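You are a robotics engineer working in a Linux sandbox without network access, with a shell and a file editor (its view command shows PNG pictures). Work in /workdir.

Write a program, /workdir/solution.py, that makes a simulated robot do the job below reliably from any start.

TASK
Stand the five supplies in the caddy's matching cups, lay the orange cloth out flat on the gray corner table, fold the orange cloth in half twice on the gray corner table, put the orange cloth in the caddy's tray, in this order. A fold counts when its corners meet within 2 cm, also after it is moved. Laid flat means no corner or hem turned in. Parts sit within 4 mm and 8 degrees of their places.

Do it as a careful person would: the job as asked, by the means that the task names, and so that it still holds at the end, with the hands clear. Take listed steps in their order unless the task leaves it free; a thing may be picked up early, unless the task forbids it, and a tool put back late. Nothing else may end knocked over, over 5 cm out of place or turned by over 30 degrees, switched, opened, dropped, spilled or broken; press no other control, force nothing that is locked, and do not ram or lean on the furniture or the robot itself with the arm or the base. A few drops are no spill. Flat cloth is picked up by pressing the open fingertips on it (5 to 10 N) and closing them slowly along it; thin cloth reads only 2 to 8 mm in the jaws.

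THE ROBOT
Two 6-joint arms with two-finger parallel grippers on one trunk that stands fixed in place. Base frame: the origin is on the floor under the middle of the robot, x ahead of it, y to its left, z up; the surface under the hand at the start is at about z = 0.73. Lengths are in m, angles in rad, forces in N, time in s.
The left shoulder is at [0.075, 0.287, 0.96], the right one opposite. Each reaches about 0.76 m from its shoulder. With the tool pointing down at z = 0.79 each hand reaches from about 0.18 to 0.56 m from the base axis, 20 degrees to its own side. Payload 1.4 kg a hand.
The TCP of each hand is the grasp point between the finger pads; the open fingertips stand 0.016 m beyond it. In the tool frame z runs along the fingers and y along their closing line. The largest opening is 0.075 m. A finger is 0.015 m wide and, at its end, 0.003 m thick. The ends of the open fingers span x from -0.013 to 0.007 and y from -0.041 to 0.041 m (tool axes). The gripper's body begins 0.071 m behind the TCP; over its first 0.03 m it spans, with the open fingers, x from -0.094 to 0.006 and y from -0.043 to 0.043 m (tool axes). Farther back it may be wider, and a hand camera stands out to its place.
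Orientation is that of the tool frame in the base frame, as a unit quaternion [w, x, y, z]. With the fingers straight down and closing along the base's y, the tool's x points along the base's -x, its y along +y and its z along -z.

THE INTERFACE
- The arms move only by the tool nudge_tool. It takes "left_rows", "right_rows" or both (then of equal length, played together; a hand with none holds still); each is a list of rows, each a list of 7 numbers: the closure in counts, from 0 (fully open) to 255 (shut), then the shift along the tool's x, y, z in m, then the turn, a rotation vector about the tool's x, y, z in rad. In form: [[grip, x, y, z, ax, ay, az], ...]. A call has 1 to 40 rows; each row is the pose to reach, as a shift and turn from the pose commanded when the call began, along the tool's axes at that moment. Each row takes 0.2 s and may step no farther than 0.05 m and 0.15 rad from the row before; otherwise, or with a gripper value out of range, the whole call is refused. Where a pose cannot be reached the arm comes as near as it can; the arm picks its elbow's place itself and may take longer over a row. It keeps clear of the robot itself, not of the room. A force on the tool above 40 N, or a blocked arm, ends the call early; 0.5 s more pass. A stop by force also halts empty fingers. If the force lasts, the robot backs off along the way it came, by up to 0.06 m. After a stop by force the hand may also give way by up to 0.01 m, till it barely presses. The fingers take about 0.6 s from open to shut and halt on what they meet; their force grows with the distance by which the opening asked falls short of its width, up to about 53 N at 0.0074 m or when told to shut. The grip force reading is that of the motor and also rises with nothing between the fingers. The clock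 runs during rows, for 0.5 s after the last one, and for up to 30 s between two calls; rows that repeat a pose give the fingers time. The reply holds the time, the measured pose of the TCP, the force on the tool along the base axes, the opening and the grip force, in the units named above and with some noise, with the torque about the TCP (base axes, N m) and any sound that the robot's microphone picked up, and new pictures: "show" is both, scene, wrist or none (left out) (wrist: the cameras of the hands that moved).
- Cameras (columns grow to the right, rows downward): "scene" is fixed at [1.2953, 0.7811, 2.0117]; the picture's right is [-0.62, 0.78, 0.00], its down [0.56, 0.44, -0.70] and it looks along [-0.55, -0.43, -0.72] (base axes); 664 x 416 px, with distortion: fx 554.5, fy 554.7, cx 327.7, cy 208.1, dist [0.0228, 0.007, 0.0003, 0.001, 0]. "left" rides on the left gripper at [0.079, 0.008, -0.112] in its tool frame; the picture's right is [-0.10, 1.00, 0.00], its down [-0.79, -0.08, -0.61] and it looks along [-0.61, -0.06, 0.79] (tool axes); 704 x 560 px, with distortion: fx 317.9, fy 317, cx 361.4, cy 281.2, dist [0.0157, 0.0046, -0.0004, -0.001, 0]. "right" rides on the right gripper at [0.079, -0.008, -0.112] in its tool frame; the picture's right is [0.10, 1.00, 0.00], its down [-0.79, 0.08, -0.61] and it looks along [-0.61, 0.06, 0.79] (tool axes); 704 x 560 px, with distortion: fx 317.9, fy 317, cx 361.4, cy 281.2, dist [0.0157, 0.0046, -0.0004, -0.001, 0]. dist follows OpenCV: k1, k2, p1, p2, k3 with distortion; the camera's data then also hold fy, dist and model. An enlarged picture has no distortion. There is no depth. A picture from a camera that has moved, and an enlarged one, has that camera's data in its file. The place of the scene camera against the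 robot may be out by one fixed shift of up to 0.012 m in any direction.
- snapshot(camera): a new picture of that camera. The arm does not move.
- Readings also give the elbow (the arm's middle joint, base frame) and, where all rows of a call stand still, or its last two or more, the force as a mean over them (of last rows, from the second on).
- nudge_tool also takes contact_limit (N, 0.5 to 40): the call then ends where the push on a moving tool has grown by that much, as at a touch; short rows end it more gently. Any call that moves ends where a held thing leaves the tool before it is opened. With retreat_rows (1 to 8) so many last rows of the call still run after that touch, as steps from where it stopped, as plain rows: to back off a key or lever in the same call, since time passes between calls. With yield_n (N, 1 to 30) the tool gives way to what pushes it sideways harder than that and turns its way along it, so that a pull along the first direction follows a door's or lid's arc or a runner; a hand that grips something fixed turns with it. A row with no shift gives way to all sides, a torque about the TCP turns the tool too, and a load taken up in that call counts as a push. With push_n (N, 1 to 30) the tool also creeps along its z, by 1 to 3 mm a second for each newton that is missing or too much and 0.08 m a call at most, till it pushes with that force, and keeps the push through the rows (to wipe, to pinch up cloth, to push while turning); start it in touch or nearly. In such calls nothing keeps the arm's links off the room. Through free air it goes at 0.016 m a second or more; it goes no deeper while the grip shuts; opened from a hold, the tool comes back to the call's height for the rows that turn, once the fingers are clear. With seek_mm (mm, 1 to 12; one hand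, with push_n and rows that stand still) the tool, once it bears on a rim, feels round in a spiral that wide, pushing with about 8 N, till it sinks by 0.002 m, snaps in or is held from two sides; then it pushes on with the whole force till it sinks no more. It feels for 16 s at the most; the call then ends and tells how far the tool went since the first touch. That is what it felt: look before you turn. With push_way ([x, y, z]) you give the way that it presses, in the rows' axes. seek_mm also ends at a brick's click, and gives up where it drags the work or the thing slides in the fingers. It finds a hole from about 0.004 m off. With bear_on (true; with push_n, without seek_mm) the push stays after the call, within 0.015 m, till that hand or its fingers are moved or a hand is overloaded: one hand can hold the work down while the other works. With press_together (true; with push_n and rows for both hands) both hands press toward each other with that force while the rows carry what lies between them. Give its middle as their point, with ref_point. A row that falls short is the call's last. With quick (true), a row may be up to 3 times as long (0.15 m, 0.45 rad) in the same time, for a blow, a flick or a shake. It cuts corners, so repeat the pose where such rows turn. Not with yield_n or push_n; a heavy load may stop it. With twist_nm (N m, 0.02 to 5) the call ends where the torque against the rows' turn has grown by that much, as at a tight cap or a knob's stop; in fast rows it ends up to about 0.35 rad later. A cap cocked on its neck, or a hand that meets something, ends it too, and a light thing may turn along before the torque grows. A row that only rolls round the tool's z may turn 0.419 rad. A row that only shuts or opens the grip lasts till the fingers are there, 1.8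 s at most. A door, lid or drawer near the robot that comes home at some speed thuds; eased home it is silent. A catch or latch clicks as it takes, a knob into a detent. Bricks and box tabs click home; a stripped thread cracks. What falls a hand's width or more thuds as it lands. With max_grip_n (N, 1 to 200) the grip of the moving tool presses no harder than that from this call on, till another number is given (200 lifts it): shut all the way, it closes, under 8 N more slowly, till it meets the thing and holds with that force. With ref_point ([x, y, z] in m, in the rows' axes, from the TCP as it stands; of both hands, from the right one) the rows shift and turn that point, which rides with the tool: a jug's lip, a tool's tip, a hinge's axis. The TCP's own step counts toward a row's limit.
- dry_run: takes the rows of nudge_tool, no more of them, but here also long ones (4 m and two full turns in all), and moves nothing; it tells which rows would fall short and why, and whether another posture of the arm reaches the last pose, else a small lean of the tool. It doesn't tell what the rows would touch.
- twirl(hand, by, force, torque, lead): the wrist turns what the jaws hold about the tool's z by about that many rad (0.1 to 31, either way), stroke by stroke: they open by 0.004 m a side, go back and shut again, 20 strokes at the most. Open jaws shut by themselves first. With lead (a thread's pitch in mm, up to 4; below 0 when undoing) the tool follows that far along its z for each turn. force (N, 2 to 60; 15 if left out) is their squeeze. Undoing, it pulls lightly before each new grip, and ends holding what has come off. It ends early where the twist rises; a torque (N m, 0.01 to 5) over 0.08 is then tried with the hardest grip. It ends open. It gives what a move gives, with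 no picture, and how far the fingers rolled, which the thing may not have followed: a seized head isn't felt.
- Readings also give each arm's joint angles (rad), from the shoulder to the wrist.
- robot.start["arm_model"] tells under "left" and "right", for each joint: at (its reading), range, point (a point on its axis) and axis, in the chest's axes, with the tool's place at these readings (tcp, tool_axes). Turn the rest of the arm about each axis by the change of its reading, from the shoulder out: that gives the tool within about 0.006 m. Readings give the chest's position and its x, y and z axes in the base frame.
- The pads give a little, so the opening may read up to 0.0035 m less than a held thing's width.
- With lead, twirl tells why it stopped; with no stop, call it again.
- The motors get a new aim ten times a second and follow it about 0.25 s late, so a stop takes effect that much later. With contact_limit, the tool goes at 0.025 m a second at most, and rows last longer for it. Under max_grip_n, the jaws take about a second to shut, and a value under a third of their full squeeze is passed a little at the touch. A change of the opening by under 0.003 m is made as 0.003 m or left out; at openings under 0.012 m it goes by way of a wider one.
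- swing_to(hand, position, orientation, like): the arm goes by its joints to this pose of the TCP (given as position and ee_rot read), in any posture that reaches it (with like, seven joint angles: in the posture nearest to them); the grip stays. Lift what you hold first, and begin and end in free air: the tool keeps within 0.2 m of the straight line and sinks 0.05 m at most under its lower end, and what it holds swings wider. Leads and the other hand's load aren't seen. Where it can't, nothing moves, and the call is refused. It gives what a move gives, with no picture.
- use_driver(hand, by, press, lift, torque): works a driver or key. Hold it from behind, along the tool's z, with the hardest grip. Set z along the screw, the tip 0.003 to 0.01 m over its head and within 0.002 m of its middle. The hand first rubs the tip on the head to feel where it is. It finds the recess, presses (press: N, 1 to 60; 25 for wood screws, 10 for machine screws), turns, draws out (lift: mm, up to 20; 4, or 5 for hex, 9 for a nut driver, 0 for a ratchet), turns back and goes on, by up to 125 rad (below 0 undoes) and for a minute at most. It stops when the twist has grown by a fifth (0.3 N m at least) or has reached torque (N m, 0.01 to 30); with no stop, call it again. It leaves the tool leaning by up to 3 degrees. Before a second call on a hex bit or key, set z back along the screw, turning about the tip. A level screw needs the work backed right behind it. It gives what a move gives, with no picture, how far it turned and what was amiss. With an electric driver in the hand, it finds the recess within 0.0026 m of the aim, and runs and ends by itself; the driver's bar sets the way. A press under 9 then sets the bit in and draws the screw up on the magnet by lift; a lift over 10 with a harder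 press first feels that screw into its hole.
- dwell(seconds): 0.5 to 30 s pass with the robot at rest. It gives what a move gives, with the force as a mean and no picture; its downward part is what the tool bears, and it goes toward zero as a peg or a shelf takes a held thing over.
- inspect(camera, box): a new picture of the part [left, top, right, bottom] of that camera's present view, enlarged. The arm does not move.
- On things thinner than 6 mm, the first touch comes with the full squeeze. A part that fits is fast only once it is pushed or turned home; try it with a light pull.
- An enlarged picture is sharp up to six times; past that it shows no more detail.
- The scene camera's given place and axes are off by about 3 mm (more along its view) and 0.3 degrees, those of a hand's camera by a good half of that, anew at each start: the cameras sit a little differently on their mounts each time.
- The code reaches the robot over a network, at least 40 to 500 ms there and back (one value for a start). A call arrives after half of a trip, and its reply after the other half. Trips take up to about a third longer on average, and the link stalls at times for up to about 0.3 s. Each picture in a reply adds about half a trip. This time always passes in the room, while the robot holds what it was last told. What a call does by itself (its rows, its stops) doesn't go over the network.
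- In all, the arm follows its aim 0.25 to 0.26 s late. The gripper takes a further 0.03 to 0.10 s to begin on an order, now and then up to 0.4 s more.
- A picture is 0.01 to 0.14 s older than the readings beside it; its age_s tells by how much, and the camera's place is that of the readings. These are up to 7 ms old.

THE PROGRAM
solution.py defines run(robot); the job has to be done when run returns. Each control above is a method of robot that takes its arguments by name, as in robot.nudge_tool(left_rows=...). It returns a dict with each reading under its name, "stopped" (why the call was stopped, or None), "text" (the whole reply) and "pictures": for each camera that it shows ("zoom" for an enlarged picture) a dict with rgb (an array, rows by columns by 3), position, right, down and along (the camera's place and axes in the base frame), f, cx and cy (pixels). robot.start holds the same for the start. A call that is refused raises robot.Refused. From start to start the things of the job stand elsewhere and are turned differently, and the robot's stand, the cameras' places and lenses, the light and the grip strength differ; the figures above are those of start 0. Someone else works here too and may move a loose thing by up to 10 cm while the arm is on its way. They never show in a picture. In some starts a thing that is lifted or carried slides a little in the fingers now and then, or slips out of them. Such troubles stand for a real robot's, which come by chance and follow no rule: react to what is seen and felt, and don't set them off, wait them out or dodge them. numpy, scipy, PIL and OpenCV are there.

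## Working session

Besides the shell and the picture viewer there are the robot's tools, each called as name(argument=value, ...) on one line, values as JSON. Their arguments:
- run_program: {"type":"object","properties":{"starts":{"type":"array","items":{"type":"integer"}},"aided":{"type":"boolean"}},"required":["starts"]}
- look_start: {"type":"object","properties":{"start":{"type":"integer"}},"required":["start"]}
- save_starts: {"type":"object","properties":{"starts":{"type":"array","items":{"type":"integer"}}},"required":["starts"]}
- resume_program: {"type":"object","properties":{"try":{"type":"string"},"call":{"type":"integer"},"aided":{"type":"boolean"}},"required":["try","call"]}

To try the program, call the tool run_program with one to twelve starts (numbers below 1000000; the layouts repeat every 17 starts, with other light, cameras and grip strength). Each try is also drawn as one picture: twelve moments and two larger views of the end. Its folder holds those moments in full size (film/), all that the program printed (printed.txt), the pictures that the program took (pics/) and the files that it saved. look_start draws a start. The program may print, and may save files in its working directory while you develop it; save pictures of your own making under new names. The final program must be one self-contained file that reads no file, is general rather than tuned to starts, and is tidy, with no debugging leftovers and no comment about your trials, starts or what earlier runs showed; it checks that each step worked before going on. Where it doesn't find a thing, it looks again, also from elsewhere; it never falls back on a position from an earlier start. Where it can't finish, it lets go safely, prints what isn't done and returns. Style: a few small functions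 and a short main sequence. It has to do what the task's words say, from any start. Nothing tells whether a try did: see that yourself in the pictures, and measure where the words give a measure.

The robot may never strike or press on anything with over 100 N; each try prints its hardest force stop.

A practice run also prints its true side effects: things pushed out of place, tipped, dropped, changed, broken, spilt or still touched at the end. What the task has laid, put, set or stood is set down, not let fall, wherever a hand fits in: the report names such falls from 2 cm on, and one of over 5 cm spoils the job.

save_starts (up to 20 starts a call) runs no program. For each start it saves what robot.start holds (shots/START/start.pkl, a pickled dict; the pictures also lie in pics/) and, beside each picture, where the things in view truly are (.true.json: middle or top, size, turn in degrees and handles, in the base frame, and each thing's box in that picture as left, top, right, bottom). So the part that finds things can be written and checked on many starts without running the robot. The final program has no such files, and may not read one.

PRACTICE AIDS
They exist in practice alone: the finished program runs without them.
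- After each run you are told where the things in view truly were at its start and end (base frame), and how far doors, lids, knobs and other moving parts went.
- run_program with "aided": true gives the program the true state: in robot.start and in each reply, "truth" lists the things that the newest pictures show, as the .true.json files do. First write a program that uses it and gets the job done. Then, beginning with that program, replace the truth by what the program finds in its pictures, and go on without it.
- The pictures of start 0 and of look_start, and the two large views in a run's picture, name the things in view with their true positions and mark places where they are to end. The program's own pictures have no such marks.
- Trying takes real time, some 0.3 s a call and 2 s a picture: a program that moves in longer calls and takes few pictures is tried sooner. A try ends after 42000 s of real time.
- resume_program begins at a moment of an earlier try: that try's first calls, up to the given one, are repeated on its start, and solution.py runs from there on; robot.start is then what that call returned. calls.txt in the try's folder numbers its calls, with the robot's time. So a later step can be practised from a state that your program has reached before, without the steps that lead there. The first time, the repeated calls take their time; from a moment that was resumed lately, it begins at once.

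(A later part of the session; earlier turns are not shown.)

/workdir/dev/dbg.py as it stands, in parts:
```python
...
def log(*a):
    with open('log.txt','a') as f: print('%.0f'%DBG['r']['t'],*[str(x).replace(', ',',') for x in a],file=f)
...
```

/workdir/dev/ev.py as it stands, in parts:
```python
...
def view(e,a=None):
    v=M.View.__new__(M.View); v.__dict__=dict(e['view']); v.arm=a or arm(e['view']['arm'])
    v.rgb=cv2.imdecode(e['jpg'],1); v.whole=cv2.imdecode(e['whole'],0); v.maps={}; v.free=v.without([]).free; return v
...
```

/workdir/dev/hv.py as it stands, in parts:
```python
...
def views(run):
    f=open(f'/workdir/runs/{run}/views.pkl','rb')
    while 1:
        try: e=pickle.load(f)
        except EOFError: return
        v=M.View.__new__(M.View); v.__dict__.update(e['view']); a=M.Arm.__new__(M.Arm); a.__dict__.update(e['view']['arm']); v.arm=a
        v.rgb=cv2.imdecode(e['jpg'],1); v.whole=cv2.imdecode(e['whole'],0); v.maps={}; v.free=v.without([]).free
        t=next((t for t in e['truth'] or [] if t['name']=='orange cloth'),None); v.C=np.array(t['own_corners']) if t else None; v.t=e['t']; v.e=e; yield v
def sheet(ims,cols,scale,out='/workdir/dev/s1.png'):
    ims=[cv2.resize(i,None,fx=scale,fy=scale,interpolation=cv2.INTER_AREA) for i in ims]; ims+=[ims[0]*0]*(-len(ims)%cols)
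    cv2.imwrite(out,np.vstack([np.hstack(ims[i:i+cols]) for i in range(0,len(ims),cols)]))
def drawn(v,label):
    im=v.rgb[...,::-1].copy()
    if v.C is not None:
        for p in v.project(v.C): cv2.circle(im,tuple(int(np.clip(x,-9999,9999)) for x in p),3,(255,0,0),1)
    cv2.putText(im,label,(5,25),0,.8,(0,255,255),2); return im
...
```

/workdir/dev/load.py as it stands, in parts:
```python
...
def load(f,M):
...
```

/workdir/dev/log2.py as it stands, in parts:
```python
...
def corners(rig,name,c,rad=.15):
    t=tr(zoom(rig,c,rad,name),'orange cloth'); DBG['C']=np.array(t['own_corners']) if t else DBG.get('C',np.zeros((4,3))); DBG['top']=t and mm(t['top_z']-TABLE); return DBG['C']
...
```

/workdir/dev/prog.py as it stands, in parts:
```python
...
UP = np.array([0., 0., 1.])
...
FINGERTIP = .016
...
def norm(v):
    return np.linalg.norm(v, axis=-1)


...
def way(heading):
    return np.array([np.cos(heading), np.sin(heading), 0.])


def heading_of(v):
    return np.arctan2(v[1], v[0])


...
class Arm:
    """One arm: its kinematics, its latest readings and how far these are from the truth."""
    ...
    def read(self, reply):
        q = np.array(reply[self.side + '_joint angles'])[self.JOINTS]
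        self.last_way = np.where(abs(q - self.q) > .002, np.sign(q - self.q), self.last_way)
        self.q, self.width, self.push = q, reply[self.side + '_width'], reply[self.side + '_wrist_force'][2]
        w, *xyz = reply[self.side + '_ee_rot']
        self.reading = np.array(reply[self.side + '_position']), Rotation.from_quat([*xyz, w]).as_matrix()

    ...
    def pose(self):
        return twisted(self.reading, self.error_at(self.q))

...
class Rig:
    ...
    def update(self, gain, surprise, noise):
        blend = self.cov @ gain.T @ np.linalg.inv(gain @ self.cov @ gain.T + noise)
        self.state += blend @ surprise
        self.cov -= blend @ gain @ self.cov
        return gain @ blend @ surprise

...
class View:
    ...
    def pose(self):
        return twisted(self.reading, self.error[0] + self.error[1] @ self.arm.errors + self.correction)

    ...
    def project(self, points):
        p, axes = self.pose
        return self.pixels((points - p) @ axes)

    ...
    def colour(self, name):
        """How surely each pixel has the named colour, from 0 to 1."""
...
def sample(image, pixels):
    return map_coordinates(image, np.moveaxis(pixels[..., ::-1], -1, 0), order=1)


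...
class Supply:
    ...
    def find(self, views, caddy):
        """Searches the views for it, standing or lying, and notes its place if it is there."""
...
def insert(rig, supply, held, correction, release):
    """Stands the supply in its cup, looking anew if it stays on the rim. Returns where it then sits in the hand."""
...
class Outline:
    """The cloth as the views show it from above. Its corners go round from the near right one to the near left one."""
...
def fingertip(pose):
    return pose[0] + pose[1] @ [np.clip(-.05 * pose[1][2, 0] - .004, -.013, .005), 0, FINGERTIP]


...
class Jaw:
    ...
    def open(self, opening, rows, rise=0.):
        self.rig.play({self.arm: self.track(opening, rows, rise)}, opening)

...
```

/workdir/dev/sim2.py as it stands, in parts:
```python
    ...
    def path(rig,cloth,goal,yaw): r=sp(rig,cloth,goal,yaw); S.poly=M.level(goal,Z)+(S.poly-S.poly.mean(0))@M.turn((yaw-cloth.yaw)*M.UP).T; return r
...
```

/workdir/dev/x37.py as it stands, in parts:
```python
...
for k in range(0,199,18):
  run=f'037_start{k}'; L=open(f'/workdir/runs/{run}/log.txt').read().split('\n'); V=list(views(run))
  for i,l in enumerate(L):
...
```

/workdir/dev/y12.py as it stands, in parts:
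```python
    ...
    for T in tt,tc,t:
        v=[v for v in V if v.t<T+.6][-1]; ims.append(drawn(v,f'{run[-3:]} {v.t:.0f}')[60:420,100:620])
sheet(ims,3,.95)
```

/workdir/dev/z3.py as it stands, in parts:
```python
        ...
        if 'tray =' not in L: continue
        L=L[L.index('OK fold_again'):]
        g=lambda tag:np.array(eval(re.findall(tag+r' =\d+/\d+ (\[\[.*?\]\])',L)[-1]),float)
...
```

```bash
cd /workdir; awk '$2>259 && $2<280' runs/042_start629/trace.txt | cut -c1-330; echo; awk '$2>281 && $2<300' runs/042_start624/trace.txt | cut -c1-330; grep -h "aim far" runs/042_*/log.txt | grep "\[2[12]\.[0-9],2" | cut -c1-50
```

```text
141 259.2 {'show': 'wrist', 'left_rows': 1} | l [0.393 0.294 0.797] q[-0.05  0.55  1.88  0.86  1.15 -1.62] w0.0025 F[-0.7, -1.4, -0.5] 
142 261.1 {'right_rows': 6, 'left_rows': 6} | l [0.419 0.295 0.772] q[-0.05  0.68  1.77  0.84  1.15 -1.62] w0.0025 F[0.6, -4.1, 1.0] | r [0.43 0.19 0.78] q[0.71 1.25 0.89 0.39 1.06 1.03] w0.0025 F[-10.0, -2.7, 2.1] 
143 261.9 {'right_rows': 1, 'left_rows': 1} | l [0.421 0.295 0.773] q[-0.05  0.68  1.76  0.84  1.15 -1.63] w0.0025 F[2.7, -5.5, -0.1] | r [0.435 0.188 0.779] q[0.71 1.26 0.86 0.41 1.08 1.03] w0.0025 F[-10.2, 0.1, 1.6] 
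144 262.6 {'show': 'wrist', 'left_rows': 1} | l [0.421 0.295 0.773] q[-0.05  0.68  1.76  0.84  1.15 -1.63] w0.0025 F[2.2, -6.4, 0.5] 
145 264.2 {'right_rows': 4, 'left_rows': 4} | l [0.437 0.298 0.77 ] q[-0.06  0.74  1.67  0.88  1.15 -1.64] w0.0025 F[1.5, -6.1, -1.2] | r [0.453 0.191 0.777] q[0.7  1.38 0.62 0.55 1.09 1.02] w0.0025 F[-1.7, 9.6, 0.8] 
146 264.9 {'right_rows': 1, 'left_rows': 1} | l [0.436 0.298 0.771] q[-0.06  0.74  1.66  0.9   1.15 -1.64] w0.0025 F[4.7, -8.7, -0.6] | r [0.456 0.191 0.778] q[0.69 1.39 0.6  0.55 1.09 1.01] w0.0025 F[-4.5, 9.6, 0.9] 
147 265.7 {'show': 'wrist', 'right_rows': 1} | r [0.458 0.19  0.778] q[0.69 1.39 0.6  0.55 1.09 1.01] w0.0025 F[-8.4, 6.1, 2.0] 
148 267.1 {'right_rows': 3} | r [0.509 0.147 0.764] q[0.62 1.46 0.45 0.67 1.23 1.01] w0.022 F[-2.1, -2.0, 0.8] 
149 267.9 {'show': 'wrist', 'right_rows': 1} | r [0.509 0.147 0.764] q[0.62 1.46 0.45 0.67 1.23 1.01] w0.022 F[-0.9, -2.9, 0.9] 
150 269.8 {'right_rows': 6} | r [0.492 0.126 0.776] q[0.61 1.25 0.82 0.55 1.23 0.99] w0.022 F[-0.2, 0.5, -0.3] 
151 270.9 {'right_rows': 3} | r [0.49  0.124 0.872] q[0.6  1.14 0.65 0.83 1.22 0.99] w0.022 F[-1.1, -0.2, -2.0] 
152 271.7 {'show': 'wrist', 'left_rows': 1} | l [0.404 0.327 0.773] q[-0.1   0.74  1.67  1.01  1.26 -1.64] w0.0025 F[0.8, 0.1, 1.0] 
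153 273.4 {'left_rows': 5} | l [0.431 0.31  0.768] q[-0.04  0.86  1.48  1.1   1.25 -1.58] w0.0025 F[-4.9, 0.6, 0.8] 
154 274.2 {'show': 'wrist', 'left_rows': 1} | l [0.431 0.31  0.769] q[-0.04  0.86  1.48  1.1   1.25 -1.58] w0.0025 F[-4.1, -0.3, 1.5] 
155 275.2 {'left_rows': 2} | l [0.439 0.303 0.768] q[-0.02  0.88  1.43  1.11  1.25 -1.56] w0.0025 F[-4.6, -0.2, 0.6] 
156 276.0 {'show': 'wrist', 'left_rows': 1} | l [0.439 0.303 0.768] q[-0.02  0.88  1.43  1.11  1.25 -1.56] w0.0025 F[-4.6, 0.5, 0.1] 
157 278.0 {'left_rows': 6} | l [0.465 0.302 0.77 ] q[-0.02  0.99  1.22  1.22  1.25 -1.56] w0.0601 F[-4.2, -0.5, -0.1] 
158 278.7 {'show': 'wrist', 'left_rows': 1} | l [0.465 0.302 0.77 ] q[-0.02  0.99  1.22  1.22  1.25 -1.56] w0.0601 F[-4.2, -0.1, 1.0] 

144 282.8 {'right_rows': 6, 'left_rows': 6} | l [0.422 0.286 0.772] q[-0.02  0.72  1.72  0.83  1.15 -1.6 ] w0.0025 F[-3.6, -2.4, 0.4] | r [0.44  0.189 0.78 ] q[0.76 1.23 0.94 0.32 1.15 1.1 ] w0.0025 F[-8.3, -2.2, 1.5] 
145 283.7 {'right_rows': 1, 'left_rows': 1} | l [0.424 0.286 0.771] q[-0.02  0.73  1.71  0.83  1.15 -1.6 ] w0.0025 F[3.0, -2.2, -0.2] | r [0.445 0.189 0.779] q[0.75 1.25 0.88 0.35 1.16 1.1 ] w0.0025 F[-6.5, 0.6, 2.3] 
146 284.6 {'show': 'wrist', 'left_rows': 1} | l [0.424 0.286 0.771] q[-0.02  0.73  1.71  0.83  1.15 -1.6 ] w0.0025 F[1.6, -3.8, -0.2] 
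147 286.3 {'right_rows': 4, 'left_rows': 4} | l [0.444 0.287 0.77 ] q[-0.03  0.78  1.61  0.87  1.15 -1.59] w0.0025 F[-1.9, -5.8, -0.5] | r [0.465 0.188 0.777] q[0.73 1.34 0.7  0.45 1.16 1.09] w0.0025 F[-7.0, 1.8, 1.9] 
148 287.2 {'right_rows': 1, 'left_rows': 1} | l [0.442 0.287 0.77 ] q[-0.03  0.79  1.6   0.89  1.15 -1.6 ] w0.0025 F[5.4, -6.0, -1.8] | r [0.466 0.188 0.778] q[0.73 1.36 0.67 0.47 1.16 1.08] w0.0025 F[-6.0, 2.7, 2.1] 
149 288.1 {'show': 'wrist', 'right_rows': 1} | r [0.466 0.188 0.777] q[0.73 1.36 0.67 0.47 1.16 1.08] w0.0025 F[-6.9, 2.5, 2.3] 
150 289.8 {'right_rows': 3} | r [0.498 0.157 0.76 ] q[0.68 1.42 0.56 0.57 1.26 1.08] w0.0223 F[0.3, -1.0, 0.6] 
151 290.6 {'show': 'wrist', 'right_rows': 1} | r [0.498 0.157 0.76 ] q[0.68 1.42 0.56 0.57 1.26 1.08] w0.0223 F[-1.1, -0.8, 1.2] 
152 292.6 {'right_rows': 6} | r [0.485 0.132 0.773] q[0.66 1.25 0.83 0.52 1.26 1.05] w0.0223 F[4.8, 4.4, -0.4] 
153 293.9 {'right_rows': 3} | r [0.483 0.13  0.869] q[0.66 1.12 0.69 0.79 1.26 1.05] w0.0223 F[-0.2, 0.3, -2.2] 
154 294.8 {'show': 'wrist', 'left_rows': 1} | l [0.422 0.303 0.771] q[-0.04  0.79  1.6   0.96  1.22 -1.6 ] w0.0025 F[-0.4, -0.5, 0.6] 
155 296.2 {'left_rows': 3} | l [0.44  0.295 0.77 ] q[-0.02  0.86  1.48  1.03  1.22 -1.57] w0.0025 F[-5.2, 0.6, 1.3] 
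156 297.1 {'show': 'wrist', 'left_rows': 1} | l [0.44  0.295 0.77 ] q[-0.02  0.86  1.48  1.03  1.22 -1.57] w0.0025 F[-3.5, 0.4, 0.5] 
157 298.3 {'left_rows': 2} | l [0.447 0.288 0.771] q[-0.    0.88  1.44  1.04  1.22 -1.55] w0.0025 F[-2.6, 1.0, 0.1] 
158 299.2 {'show': 'wrist', 'left_rows': 1} | l [0.447 0.288 0.771] q[-0.    0.88  1.44  1.04  1.22 -1.55] w0.0025 F[-3.2, 0.8, 1.9] 
274   aim far [471,323] go [23,-10] h 27 T [[21,28
276   aim far [471,322] go [6,-5] h 25 T [[21,29,1
278   aim far [470,323] go [-2,1] h 25 T [[20,28,1
305   aim far [466,330] go [30,-19] h 25 T [[9,30,
308   aim far [466,329] go [6,-6] h 24 T [[12,30,1
310   aim far [467,329] go [1,-1] h 23 T [[13,29,1
300   aim far [468,319] go [13,-4] h 25 T [[11,13,
302   aim far [468,318] go [4,-5] h 25 T [[11,13,2
304   aim far [468,318] go [1,-2] h 24 T [[11,15,2
286   aim far [464,322] go [30,-16] h 27 T [[11,32
289   aim far [464,321] go [8,-8] h 25 T [[11,33,1
291   aim far [464,321] go [0,0] h 25 T [[12,33,15
295   aim far [469,318] go [24,-14] h 26 T [[21,26
297   aim far [470,317] go [7,-8] h 25 T [[22,26,1
299   aim far [470,316] go [1,-1] h 25 T [[21,26,1
268   aim far [455,332] go [26,-19] h 27 T [[7,15,
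270   aim far [456,330] go [8,-9] h 24 T [[6,15,19
272   aim far [455,329] go [-1,-1] h 24 T [[8,15,2
298   aim far [461,339] go [23,-21] h 27 T [[21,39
301   aim far [461,337] go [7,-7] h 25 T [[22,40,1
303   aim far [461,337] go [-1,-1] h 24 T [[22,39,
461   aim far [469,328] go [5,4] h 25 T [[14,21,21
463   aim far [469,327] go [3,2] h 24 T [[14,21,22
466   aim far [469,327] go [0,1] h 24 T [[15,10,21
362   aim far [465,321] go [28,-14] h 26 T [[18,24
365   aim far [465,320] go [5,-7] h 25 T [[17,25,1
368   aim far [465,319] go [-1,-1] h 25 T [[18,25,
272   aim far [461,331] go [35,-24] h 27 T [[6,10,
274   aim far [461,330] go [8,-8] h 24 T [[6,11,17
276   aim far [462,329] go [1,-1] h 23 T [[6,12,17
299   aim far [470,324] go [14,-5] h 25 T [[8,9,21
302   aim far [470,324] go [6,-5] h 24 T [[7,10,20
304   aim far [470,322] go [-1,-5] h 24 T [[8,10,2
307   aim far [466,327] go [22,-14] h 26 T [[20,25
310   aim far [465,326] go [4,-4] h 25 T [[20,26,1
312   aim far [465,326] go [0,-1] h 25 T [[20,26,1
```

```bash
cd /workdir; awk '$2>220 && $2<245' runs/042_start627/trace.txt | cut -c1-250; cat dev/hv.py; python dev/hv.py 3 .6 042_start627:right:225:245 042_start627:right:305:325 042_start627:right:385:405
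```

```text
98 220.2 {'right_rows': 4} | r [0.41  0.2   0.761] q[ 0.9   1.12  1.64 -0.63  1.14 -1.83] w0.0499 F[-2.7, -3.7, 2.9] 
99 221.7 {'right_rows': 4} | r [0.41  0.2   0.761] q[ 0.9   1.12  1.64 -0.64  1.14 -1.83] w0.0499 F[-2.1, -3.0, 4.3] 
100 226.7 {'left_rows': 21} | l [0.441 0.338 0.781] q[-0.22  0.68  1.73  0.8   1.06 -1.8 ] w0.0299 F[0.4, 0.6, 1.9] 
101 227.8 {'left_rows': 2} | l [0.439 0.333 0.758] q[-0.22  0.74  1.74  0.75  1.04 -1.8 ] w0.0299 F[-0.5, 0.7, 1.2] 
102 229.1 {'left_rows': 3} | l [0.44  0.333 0.749] q[-0.22  0.76  1.74  0.72  1.04 -1.8 ] w0.0299 F[-4.0, 0.1, 3.8] 
103 230.6 {'push_n': 4, 'push_way': [0.48, 0.0, 0.88], 'left_rows': 4} | l [0.441 0.333 0.748] q[-0.22  0.76  1.74  0.72  1.04 -1.8 ] w0.0299 F[-1.9, 0.3, 5.1] 
104 231.6 {'show': 'wrist', 'right_rows': 1} | r [0.412 0.2   0.761] q[ 0.9   1.12  1.64 -0.64  1.14 -1.83] w0.0499 F[-3.3, -3.9, 4.9] 
105 234.4 {'push_n': 4, 'push_way': [0.48, 0.0, 0.88], 'left_rows': 10} | l [0.446 0.295 0.748] q[-0.12  0.72  1.82  0.6   1.04 -1.69] w0.0299 F[1.0, 3.8, 8.0] 
106 235.6 {'push_n': 4, 'push_way': [0.48, 0.0, 0.88], 'left_rows': 2} | l [0.445 0.286 0.749] q[-0.09  0.71  1.83  0.57  1.04 -1.66] w0.0299 F[2.2, 3.6, 8.1] 
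107 237.1 {'right_rows': 4} | r [0.411 0.201 0.761] q[ 0.9   1.12  1.64 -0.64  1.14 -1.83] w0.0499 F[-1.1, -2.0, 1.6] 
108 238.0 {'show': 'wrist', 'right_rows': 1} | r [0.411 0.201 0.762] q[ 0.9   1.12  1.64 -0.64  1.14 -1.83] w0.0499 F[-1.3, -2.2, 1.9] 
109 239.1 {'show': 'wrist', 'left_rows': 1} | l [0.445 0.286 0.749] q[-0.09  0.71  1.83  0.57  1.04 -1.66] w0.0299 F[1.7, 3.4, 7.3] 
110 240.9 {'right_rows': 5} | r [0.411 0.198 0.758] q[ 0.89  1.13  1.64 -0.66  1.14 -1.83] w0.0161 F[-1.2, -0.7, 2.9] 
111 242.2 {'max_grip_n': 25, 'right_rows': 1} | r [0.411 0.198 0.758] q[ 0.89  1.13  1.64 -0.66  1.14 -1.84] w0.0002 F[0.4, 0.9, 0.7] 
112 243.4 {'max_grip_n': 200, 'right_rows': 2} | r [0.411 0.198 0.758] q[ 0.89  1.13  1.64 -0.66  1.14 -1.84] w0.0002 F[0.1, 0.0, 1.6] 
"""hv.py cols scale run side t0 t1 [more triples]: hand views with true corners"""
import sys; sys.path.insert(0,'/workdir/dev')
import pickle,numpy as np,cv2,importlib.util as I
import prog as M
def views(run):
    f=open(f'/workdir/runs/{run}/views.pkl','rb')
    while 1:
        try: e=pickle.load(f)
        except EOFError: return
        v=M.View.__new__(M.View); v.__dict__.update(e['view']); a=M.Arm.__new__(M.Arm); a.__dict__.update(e['view']['arm']); v.arm=a
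        v.rgb=cv2.imdecode(e['jpg'],1); v.whole=cv2.imdecode(e['whole'],0); v.maps={}; v.free=v.without([]).free
        t=next((t for t in e['truth'] or [] if t['name']=='orange cloth'),None); v.C=np.array(t['own_corners']) if t else None; v.t=e['t']; v.e=e; yield v
def sheet(ims,cols,scale,out='/workdir/dev/s1.png'):
    ims=[cv2.resize(i,None,fx=scale,fy=scale,interpolation=cv2.INTER_AREA) for i in ims]; ims+=[ims[0]*0]*(-len(ims)%cols)
    cv2.imwrite(out,np.vstack([np.hstack(ims[i:i+cols]) for i in range(0,len(ims),cols)]))
def drawn(v,label):
    im=v.rgb[...,::-1].copy()
    if v.C is not None:
        for p in v.project(v.C): cv2.circle(im,tuple(int(np.clip(x,-9999,9999)) for x in p),3,(255,0,0),1)
    cv2.putText(im,label,(5,25),0,.8,(0,255,255),2); return im
if __name__=='__main__':
    cols,scale=int(sys.argv[1]),float(sys.argv[2]); ims=[]
    for spec in sys.argv[3:]:
        run,side,a,b=spec.split(':'); ims+=[drawn(v,f'{run[-6:]} {v.arm.side} {v.t:.0f}') for v in views(run) if v.arm.side[0] in side and float(a)<=v.t<=float(b)]
    sheet(ims,cols,scale)
```

```bash
cd /workdir; cat > dev/z7.py <<'EOF'
import sys,glob,re; sys.path.insert(0,'/workdir/dev')
import pickle,numpy as np, prog as M
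np.set_printoptions(precision=0,suppress=True,linewidth=200)
def arm(d): a=M.Arm.__new__(M.Arm); a.__dict__.update(d); return a
def tip(a,side): return a.pose[0]+a.pose[1]@[.005,side*(max(a.width,.003)/2+.003),M.FINGERTIP]
for run in sys.argv[1:]:
  for d in sorted(glob.glob(f'runs/{run}_start*')):
    L=open(d+'/log.txt').read(); m=re.findall(r'(\d+)  clamped.*span (\[.*?\])',L)
    if not m: continue
    t0=float(m[-1][0]); span=np.linalg.norm(eval(m[-1][1])); f=open(d+'/views.pkl','rb'); o=[]
    while 1:
        try: e=pickle.load(f)
        except EOFError: break
        if t0-2<e['t']<t0+25:
            l,r=map(arm,e['arms'])
            if r.width<.01 and l.width<.01: o.append(1e3*np.linalg.norm(tip(l,-1)-tip(r,1))-span)
    go=re.findall(r'go (\[.*?\]).*\[2[12]\.\d,',L)
    print(d[5:],'span %.0f'%span,np.array(o),go[:1])
EOF
python dev/z7.py 041 042
```

```text
041_start409 span 95 [ 0.  5. -4. -1.] ['[3,-2]']
041_start496 span 107 [ 0.  2. -5. -1.] ['[1,-1]']
041_start594 span 102 [ 0.  4. -6. -1.] ['[0,-4]']
041_start600 span 110 [-0.  7. -6. -4.] ['[4,-2]']
041_start601 span 104 [ 0.  5. -7. -6.] ['[1,-1]']
041_start602 span 104 [-1.  8. -7. -4.] ['[4,6]']
041_start603 span 109 [-0.  4. -4. -0.] ['[1,-3]']
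041_start604 span 99 [ 0.  7. -6. -3.] ['[3,-5]']
041_start605 span 96 [ -0.  -1. -12.  -8.] ['[2,-6]']
041_start606 span 107 [-0.  5. -5. -3.] ['[1,-5]']
041_start607 span 106 [ 0.  6. -5. -2.] ['[10,-6]']
041_start608 span 113 [ 0.  2. -7. -6.] ['[14,-9]']
042_start620 span 83 [ 0.  2. -7. -3. -1.] ['[23,-10]']
042_start621 span 85 [  0.   6. -10. -10.  -5.] ['[30,-19]']
042_start622 span 109 [ 0.  6. -2. -1.  2.] ['[13,-4]']
042_start623 span 87 [  0.   1. -11.  -7.  -7.] ['[30,-16]']
042_start624 span 92 [-1.  1. -9. -7. -4.] ['[24,-14]']
042_start625 span 110 [-0.  4. -9. -7. -5.] ['[26,-19]']
042_start626 span 89 [  0.   3. -10.  -8.  -5.] ['[23,-21]']
042_start627 span 111 [0. 4. 2. 4. 4.] ['[5,4]']
042_start628 span 101 [ -0.   4. -10.  -8.  -5.] ['[28,-14]']
042_start629 span 104 [ -0.   1. -14. -11.  -7.] ['[35,-24]']
042_start630 span 107 [-0.  6. -5. -1.  1.] ['[14,-5]']
042_start631 span 95 [-0.  2. -9. -7. -5.] ['[22,-14]']
```

View /workdir/dev/s1.png

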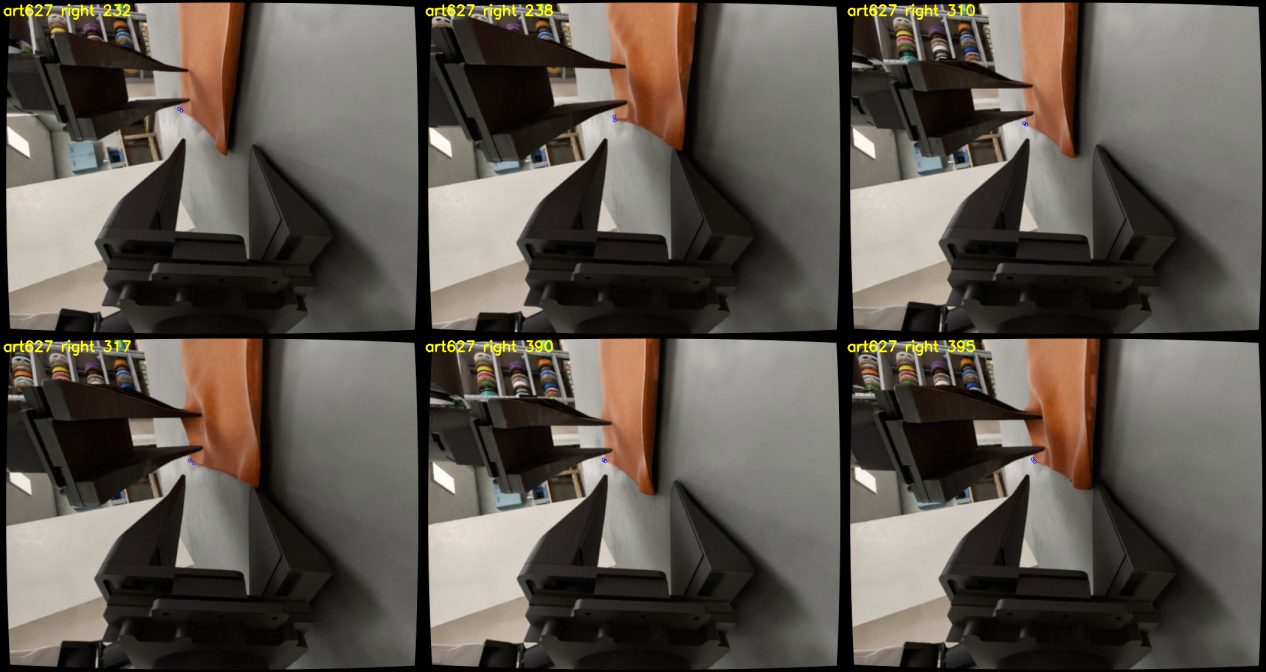

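```bash
cd /workdir; cat > dev/z8.py <<'EOF'
import sys,re; sys.path.insert(0,'/workdir/dev')
from hv import *
ims=[]
which=int(sys.argv[1])
for run in sys.argv[2:]:
    L=open(f'/workdir/runs/{run}/log.txt').read(); a,b=L.index('OK fold_once'),L.find('OK fold_again')
    T=[float(t) for t in re.findall(r'(\d+)   gap',L[a:b] if which==0 else L[b:])]
    V=[v for v in views(run) if v.arm.side=='right']
    for t in T:
        k=min(range(len(V)),key=lambda i:abs(V[i].t-t))
        for v in V[k:k+2]:
            im=v.rgb[90:330,230:520,::-1].copy(); cv2.putText(im,f'{run[-3:]} {v.t:.0f}',(5,20),0,.6,(0,255,255),2); ims.append(im)
sheet(ims,6,.9)
EOF
python dev/z8.py 0 042_start627 042_start620 042_start621 042_start622 042_start623 042_start629 042_start630; grep -h -E "^[0-9]+  scoop|gap" runs/042_*/log.txt | cut -c1-100 | paste - - | awk 'NR%1==0' | cut -c1-110
```

```text
210   gap 32	222  scoop 2.5 tip [1,-12,16] moved [[-2,-50],[-10,3],[-10,5],[-1,-51]] 
339   gap 27	351  scoop 8.8 tip [-3,-13,12] moved [[7,-35],[7,-34],[8,-34],[8,-34]] 
232   gap 25	246  scoop 2.5 tip [-2,-10,15] moved [[1,-44],[-4,4],[-4,5],[0,-43]] 
381   gap 25	395  scoop 3.6 tip [-7,-18,20] moved [[11,-31],[10,-31],[11,-31],[10,-31]] 
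228   gap 20	241  scoop 2.4 tip [2,-12,16] moved [[1,-30],[-6,3],[-6,4],[1,-30]] 
373   gap 28	386  scoop 6.0 tip [-4,-10,15] moved [[11,-35],[11,-35],[12,-34],[10,-36]] 
219   gap 24	232  scoop 2.6 tip [-3,-15,7] moved [[3,-39],[-4,4],[-4,4],[3,-39]] 
355   gap 18	368  scoop 2.7 tip [-1,-16,25] moved [[7,-28],[9,-27],[8,-27],[7,-28]] 
225   gap 21	238  scoop 2.5 tip [1,-14,11] moved [[2,-38],[-5,4],[-5,4],[1,-38]] 
366   gap 23	379  scoop 2.9 tip [-3,-10,17] moved [[5,-38],[8,-32],[8,-31],[6,-33]] 
205   gap 26	217  scoop 2.2 tip [-1,-10,18] moved [[0,-33],[-5,3],[-6,3],[0,-32]] 
332   gap 24	345  scoop 8.1 tip [-3,-14,24] moved [[5,-34],[6,-34],[6,-34],[5,-35]] 
225   gap 23	239  scoop 2.4 tip [-1,-9,17] moved [[5,-40],[-1,4],[-2,5],[4,-39]] 
390   gap 20	403  scoop 3.0 tip [-4,-4,31] moved [[13,-29],[13,-29],[13,-29],[13,-29]] 
232   gap 32	310   gap 31
390   gap 28	403  scoop 2.0 tip [3,-17,11] moved [[4,-36],[-2,4],[-2,4],[4,-36]] 
535   gap 35	551  scoop 3.3 tip [1,-14,22] moved [[15,-42],[16,-43],[16,-43],[15,-42]] 
272   gap 11	288  scoop 2.5 tip [0,-8,16] moved [[3,-27],[-1,3],[-1,3],[2,-26]] 
449   gap 16	465  scoop 8.5 tip [-4,-12,14] moved [[8,-23],[8,-23],[8,-21],[8,-23]] 
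207   gap 30	219  scoop 2.5 tip [2,-10,13] moved [[-1,-41],[-6,3],[-6,3],[0,-41]] 
337   gap 22	350  scoop 2.9 tip [-3,-12,27] moved [[8,-34],[7,-34],[7,-33],[7,-34]] 
229   gap 19	242  scoop 2.2 tip [-2,-11,16] moved [[3,-28],[-3,4],[-3,5],[1,-27]] 
372   gap 22	384  scoop 2.9 tip [-2,-9,18] moved [[6,-22],[7,-21],[7,-21],[6,-22]] 
234   gap 26	248  scoop 2.8 tip [-1,-16,10] moved [[1,-44],[-5,3],[-5,3],[1,-43]] 
382   gap 23	396  scoop 1.8 tip [-5,-15,22] moved [[11,-24],[11,-24],[10,-25],[10,-24]] 
```

View /workdir/dev/s1.png

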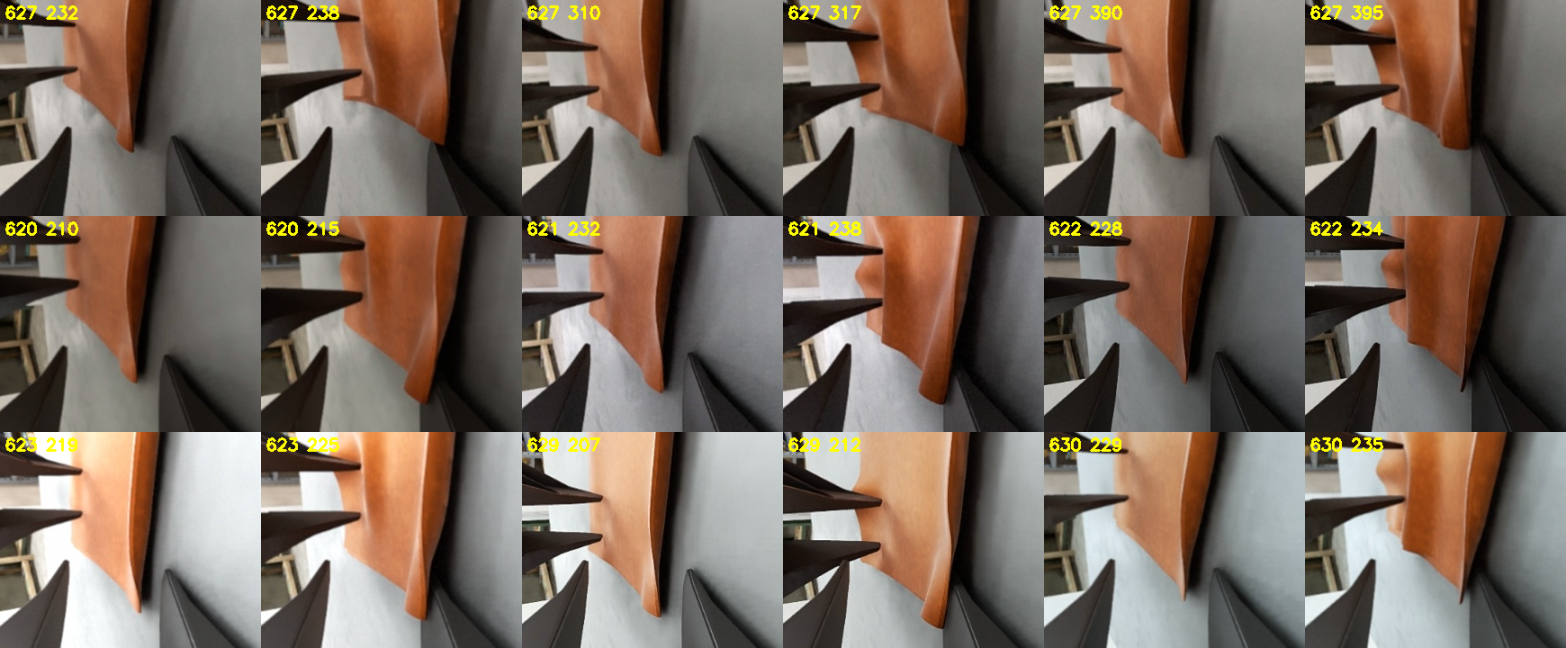

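```bash
cd /workdir; cat > dev/z9.py <<'EOF'
import sys,re; sys.path.insert(0,'/workdir/dev')
from hv import *
np.set_printoptions(precision=0,suppress=True,linewidth=200)
ims=[]
for run in sys.argv[1:]:
    L=open(f'/workdir/runs/{run}/log.txt').read(); a,b=L.index('OK fold_once'),L.find('OK fold_again')
    t=float(re.findall(r'(\d+)   gap',L[a:b])[0]); V=list(views(run))
    r=min((v for v in V if v.arm.side=='right'),key=lambda v:abs(v.t-t))
    ls=[v for v in V if v.arm.side=='left' and v.t<t-2]
    for n in 1,2,3:
        o=M.Outline(ls[-n:])
        if o.whole: break
    l=ls[-1]
    print(run,n,o.corners[:,:2].ravel()*1e3,'true',r.C[:,:2].ravel()*1e3, 'eye',l.eye*1e3)
    for v in l,r:
        im=drawn(v,run[-3:])
        for p in v.project(np.r_[o.corners,o.corners[:1]+[0,0,.015]]): cv2.circle(im,tuple(int(x) for x in p),3,(0,255,0),1)
        ims.append(im)
sheet(ims,2,.95)
EOF
python dev/z9.py 042_start627 042_start620
```

```text
042_start627 2 [390. 226. 676. 188. 700. 334. 396. 372.] true [407. 378. 704. 336. 708. 336. 412. 372.] eye [ 315.  237. 1127.]
042_start620 2 [394. 234. 682. 186. 708. 332. 406. 382.] true [410. 384. 708. 333. 713. 332. 414. 379.] eye [ 319.  238. 1127.]
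```

View /workdir/dev/s1.png

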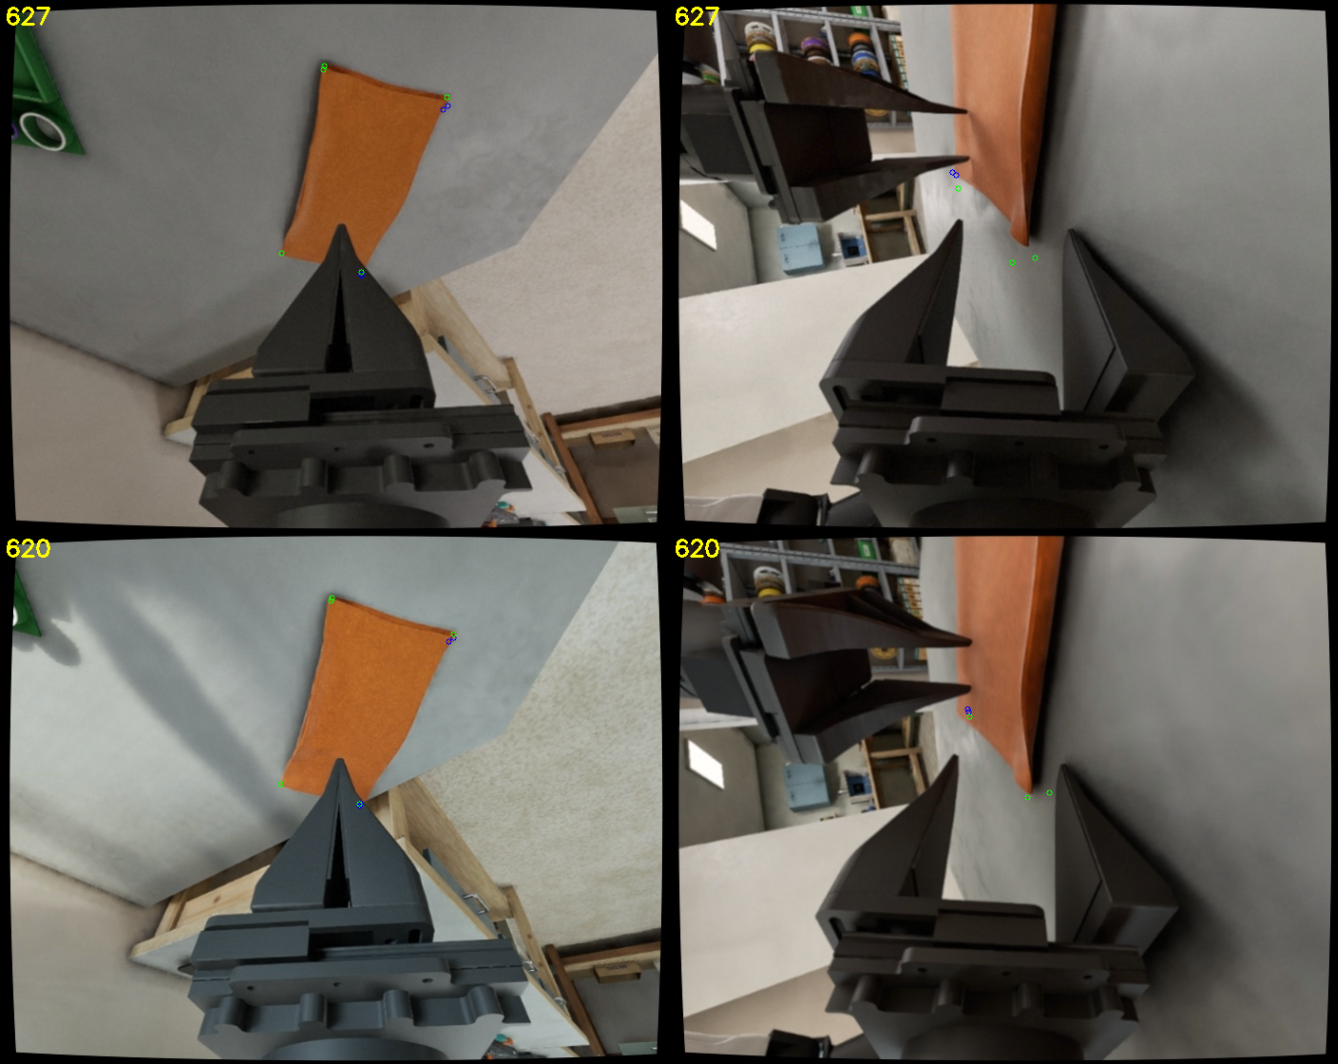

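```bash
cd /workdir; cat > dev/z10.py <<'EOF'
import sys,re,glob; sys.path.insert(0,'/workdir/dev')
from hv import *
from prog import *
np.set_printoptions(precision=0,suppress=True,linewidth=200)
def edge_beyond(view, nose, along):
    lines = nose + np.arange(-.02, .07, .001)[:, None, None] * along + np.arange(.006, .025, .003)[:, None] * UP
    return .001 * (sample(view.colour('any'), view.project(lines)).max(1) > .4).argmin() - .02
R=[]
for d in sum([sorted(glob.glob(f'runs/{r}_start*')) for r in sys.argv[1:]],[]):
    run=d[5:]; L=open(d+'/log.txt').read()
    if 'OK fold_once' not in L: continue
    a,b=L.index('OK fold_once'),L.find('OK fold_again')
    V=[v for v in views(run) if v.arm.side=='right']
    for t,g in re.findall(r'(\d+)   gap (\d+)',L[a:b]):
        k=min(range(len(V)),key=lambda i:abs(V[i].t-float(t))); o=[]
        for v,gap in zip(V[k:k+2],(int(g)*1e-3,-.002)):
            p,ax=v.pose; tip=p+ax@[.005,v.arm.width/2+.003,FINGERTIP]; ahead=way(1.45); 
            o.append(1e3*edge_beyond(v,tip+(gap+.003)*ahead,np.cross(UP,ahead)))
        print(run,g,np.array(o),re.findall(r'yaw (-?\d+)',L),re.findall(r'span (\[.*?\])',L)); R.append(o+[int(g)])
print(np.median(R,0),np.std(R,0),np.corrcoef(np.array(R).T)*100)
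EOF
python dev/z10.py 041 042
```

```text
041_start409 24 [27. 20.] ['2'] ['[-11,-90,28]']
041_start496 16 [26. 17.] ['6'] ['[-10,-104,21]']
041_start594 23 [24. 21.] ['10'] ['[-7,-100,19]']
041_start600 17 [41. 33.] ['2'] ['[-12,-108,20]']
041_start601 19 [39. 34.] ['6'] ['[-8,-101,22]']
041_start602 28 [37. 29.] ['-1'] ['[-10,-100,25]']
041_start603 18 [29. 16.] ['4'] ['[-9,-107,17]']
041_start604 33 [39. 25.] ['2'] ['[-10,-96,22]']
041_start605 27 [45. 38.] ['11'] ['[-9,-91,28]']
041_start606 28 [36. 23.] ['5'] ['[-7,-103,29]']
041_start607 22 [40. 33.] ['8'] ['[-12,-102,27]']
041_start608 14 [41. 33.] ['9'] ['[-14,-110,23]']
042_start620 32 [35. 30.] ['7'] ['[-6,-80,23]']
042_start621 25 [39. 33.] ['-1'] ['[-8,-82,21]']
042_start622 20 [26. 22.] ['4'] ['[-12,-105,27]']
042_start623 24 [25. 31.] ['11'] ['[-11,-84,21]']
042_start624 21 [25. 27.] ['6'] ['[-8,-89,23]']
042_start625 26 [26. 33.] ['5'] ['[-11,-106,27]']
042_start626 23 [42. 29.] ['8'] ['[-8,-86,21]']
042_start627 32 [27. -1.] ['8'] ['[-10,-108,23]']
042_start627 31 [29.  2.] ['8'] ['[-10,-108,23]']
042_start627 28 [30.  8.] ['8'] ['[-10,-108,23]']
042_start628 11 [33. 28.] ['7'] ['[-8,-98,22]']
042_start629 30 [49. 38.] ['6'] ['[-8,-99,30]']
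042_start630 19 [17. 19.] ['-3'] ['[-13,-103,25]']
042_start631 26 [31. 28.] ['7'] ['[-7,-92,23]']
[32. 28. 24.] [ 8. 10.  6.] [[100.  58.  14.]
 [ 58. 100. -22.]
 [ 14. -22. 100.]]
```

```bash
cd /workdir; cat >> dev/z10.py <<'EOF'
print()
for d in sum([sorted(glob.glob(f'runs/{r}_start*')) for r in sys.argv[1:]],[]):
    run=d[5:]; L=open(d+'/log.txt').read()
    a,b=L.index('OK fold_once'),L.find('OK fold_again')
    V=[v for v in views(run) if v.arm.side=='right']
    for t,g in re.findall(r'(\d+)   gap (\d+)',L[a:b]):
        k=min(range(len(V)),key=lambda i:abs(V[i].t-float(t))); P=[]; o=[]
        for v,gap in zip(V[k:k+2],(int(g)*1e-3,-.002)):
            l=M.Arm.__new__(M.Arm); l.__dict__.update(v.e['arms'][0]); P.append(fingertip(l.pose))
            p,ax=v.pose; tip=p+ax@[.005,v.arm.width/2+.003,FINGERTIP]; ahead=way(1.45); o.append(1e3*edge_beyond(v,tip+(gap+.003)*ahead,np.cross(UP,ahead)))
        n=np.argsort(V[k].C[:,0])[:2]; C=V[k].C[n].mean(0); D=V[k+1].C[n].mean(0)
        print(run,'loss %3.0f'%(o[0]-o[1]),'left moved',(P[1]-P[0])[:2]*1e3,'corner moved',(D-C)[:2]*1e3,'left rel corner',(P[0]-C)*1e3,'left yaw %.0f'%np.degrees(heading_of(l.pose[1][:,1])),'roll %.1f'%np.degrees(l.pose[1][2,1]),'right rel corner',(tip-C)*1e3)
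EOF
python dev/z10.py 041 042 | tail -27
```

```text
041_start409 loss   7 left moved [  1. -40.] corner moved [  0. -40.] left rel corner [ 41. -34.   0.] left yaw -1 roll 1.3 right rel corner [  12. -158.    3.]
041_start496 loss   9 left moved [  4. -22.] corner moved [  4. -22.] left rel corner [ 49. -28.   8.] left yaw -4 roll 0.9 right rel corner [  30. -153.    0.]
041_start594 loss   3 left moved [  4. -37.] corner moved [  4. -37.] left rel corner [ 50. -39.   6.] left yaw -4 roll 1.4 right rel corner [  30. -166.   -1.]
041_start600 loss   8 left moved [  4. -24.] corner moved [  5. -23.] left rel corner [ 47. -42.   3.] left yaw 1 roll 1.2 right rel corner [  23. -166.    0.]
041_start601 loss   5 left moved [  1. -33.] corner moved [  1. -33.] left rel corner [ 48. -38.  -1.] left yaw -6 roll 1.1 right rel corner [  22. -161.   -2.]
041_start602 loss   8 left moved [  1. -41.] corner moved [ -1. -41.] left rel corner [ 44. -42.  -2.] left yaw -9 roll 1.1 right rel corner [  11. -164.    1.]
041_start603 loss  13 left moved [  6. -30.] corner moved [  6. -30.] left rel corner [ 45. -41.   4.] left yaw -5 roll 1.3 right rel corner [  24. -164.   -2.]
041_start604 loss  14 left moved [  1. -40.] corner moved [ -2. -42.] left rel corner [ 45. -45.   0.] left yaw -0 roll 1.7 right rel corner [  16. -173.   -4.]
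041_start605 loss   7 left moved [  4. -41.] corner moved [  4. -42.] left rel corner [ 54. -36.   4.] left yaw -5 roll 1.2 right rel corner [  34. -162.    1.]
041_start606 loss  13 left moved [  3. -34.] corner moved [  4. -34.] left rel corner [ 45. -47.  -0.] left yaw -6 roll 0.6 right rel corner [  23. -176.   -5.]
041_start607 loss   7 left moved [  2. -28.] corner moved [  2. -27.] left rel corner [ 47. -36.  -1.] left yaw -6 roll 1.0 right rel corner [  24. -161.   -4.]
041_start608 loss   8 left moved [  5. -21.] corner moved [  6. -20.] left rel corner [ 57. -29.   6.] left yaw -4 roll 0.7 right rel corner [  42. -153.    1.]
042_start620 loss   5 left moved [ -0. -46.] corner moved [ -3. -46.] left rel corner [ 38. -46.   1.] left yaw -9 roll 0.8 right rel corner [  11. -168.    4.]
042_start621 loss   6 left moved [  2. -40.] corner moved [  0. -43.] left rel corner [ 43. -44.   1.] left yaw -1 roll 1.9 right rel corner [  12. -165.   -1.]
042_start622 loss   4 left moved [  0. -34.] corner moved [  2. -33.] left rel corner [ 44. -37.  -0.] left yaw -8 roll 0.9 right rel corner [  18. -163.   -1.]
042_start623 loss  -6 left moved [  6. -38.] corner moved [  6. -37.] left rel corner [ 55. -36.   4.] left yaw -4 roll 1.2 right rel corner [  35. -165.   -1.]
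042_start624 loss  -2 left moved [  3. -36.] corner moved [  3. -35.] left rel corner [ 41. -35.   3.] left yaw -8 roll 0.9 right rel corner [  17. -160.   -1.]
042_start625 loss  -7 left moved [  3. -40.] corner moved [  2. -40.] left rel corner [ 53. -38.   2.] left yaw -5 roll 0.8 right rel corner [  32. -161.    2.]
042_start626 loss  13 left moved [  9. -37.] corner moved [  9. -37.] left rel corner [ 46. -47.   3.] left yaw -3 roll 1.5 right rel corner [  30. -171.   -0.]
042_start627 loss  28 left moved [  5. -47.] corner moved [ -0. -52.] left rel corner [ 31. -45.  -1.] left yaw 1 roll 1.9 right rel corner [   7. -173.   -4.]
042_start627 loss  27 left moved [ 11. -45.] corner moved [  9. -45.] left rel corner [ 37. -41.  -2.] left yaw 0 roll 0.9 right rel corner [  28. -171.   -5.]
042_start627 loss  22 left moved [ 10. -35.] corner moved [  9. -35.] left rel corner [ 35. -41.  -2.] left yaw -1 roll 0.7 right rel corner [  29. -170.   -5.]
042_start628 loss   5 left moved [  6. -25.] corner moved [  6. -26.] left rel corner [ 44. -38.   3.] left yaw -3 roll 0.7 right rel corner [  30. -161.   -0.]
042_start629 loss  11 left moved [  2. -37.] corner moved [  1. -38.] left rel corner [ 44. -37.  -3.] left yaw -5 roll 0.7 right rel corner [  25. -163.   -7.]
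042_start630 loss  -2 left moved [  3. -31.] corner moved [  3. -31.] left rel corner [ 47. -30.   1.] left yaw -1 roll 2.1 right rel corner [  14. -151.    2.]
042_start631 loss   3 left moved [  3. -40.] corner moved [  2. -40.] left rel corner [ 44. -43.   5.] left yaw -7 roll 0.9 right rel corner [  18. -170.   -2.]
```

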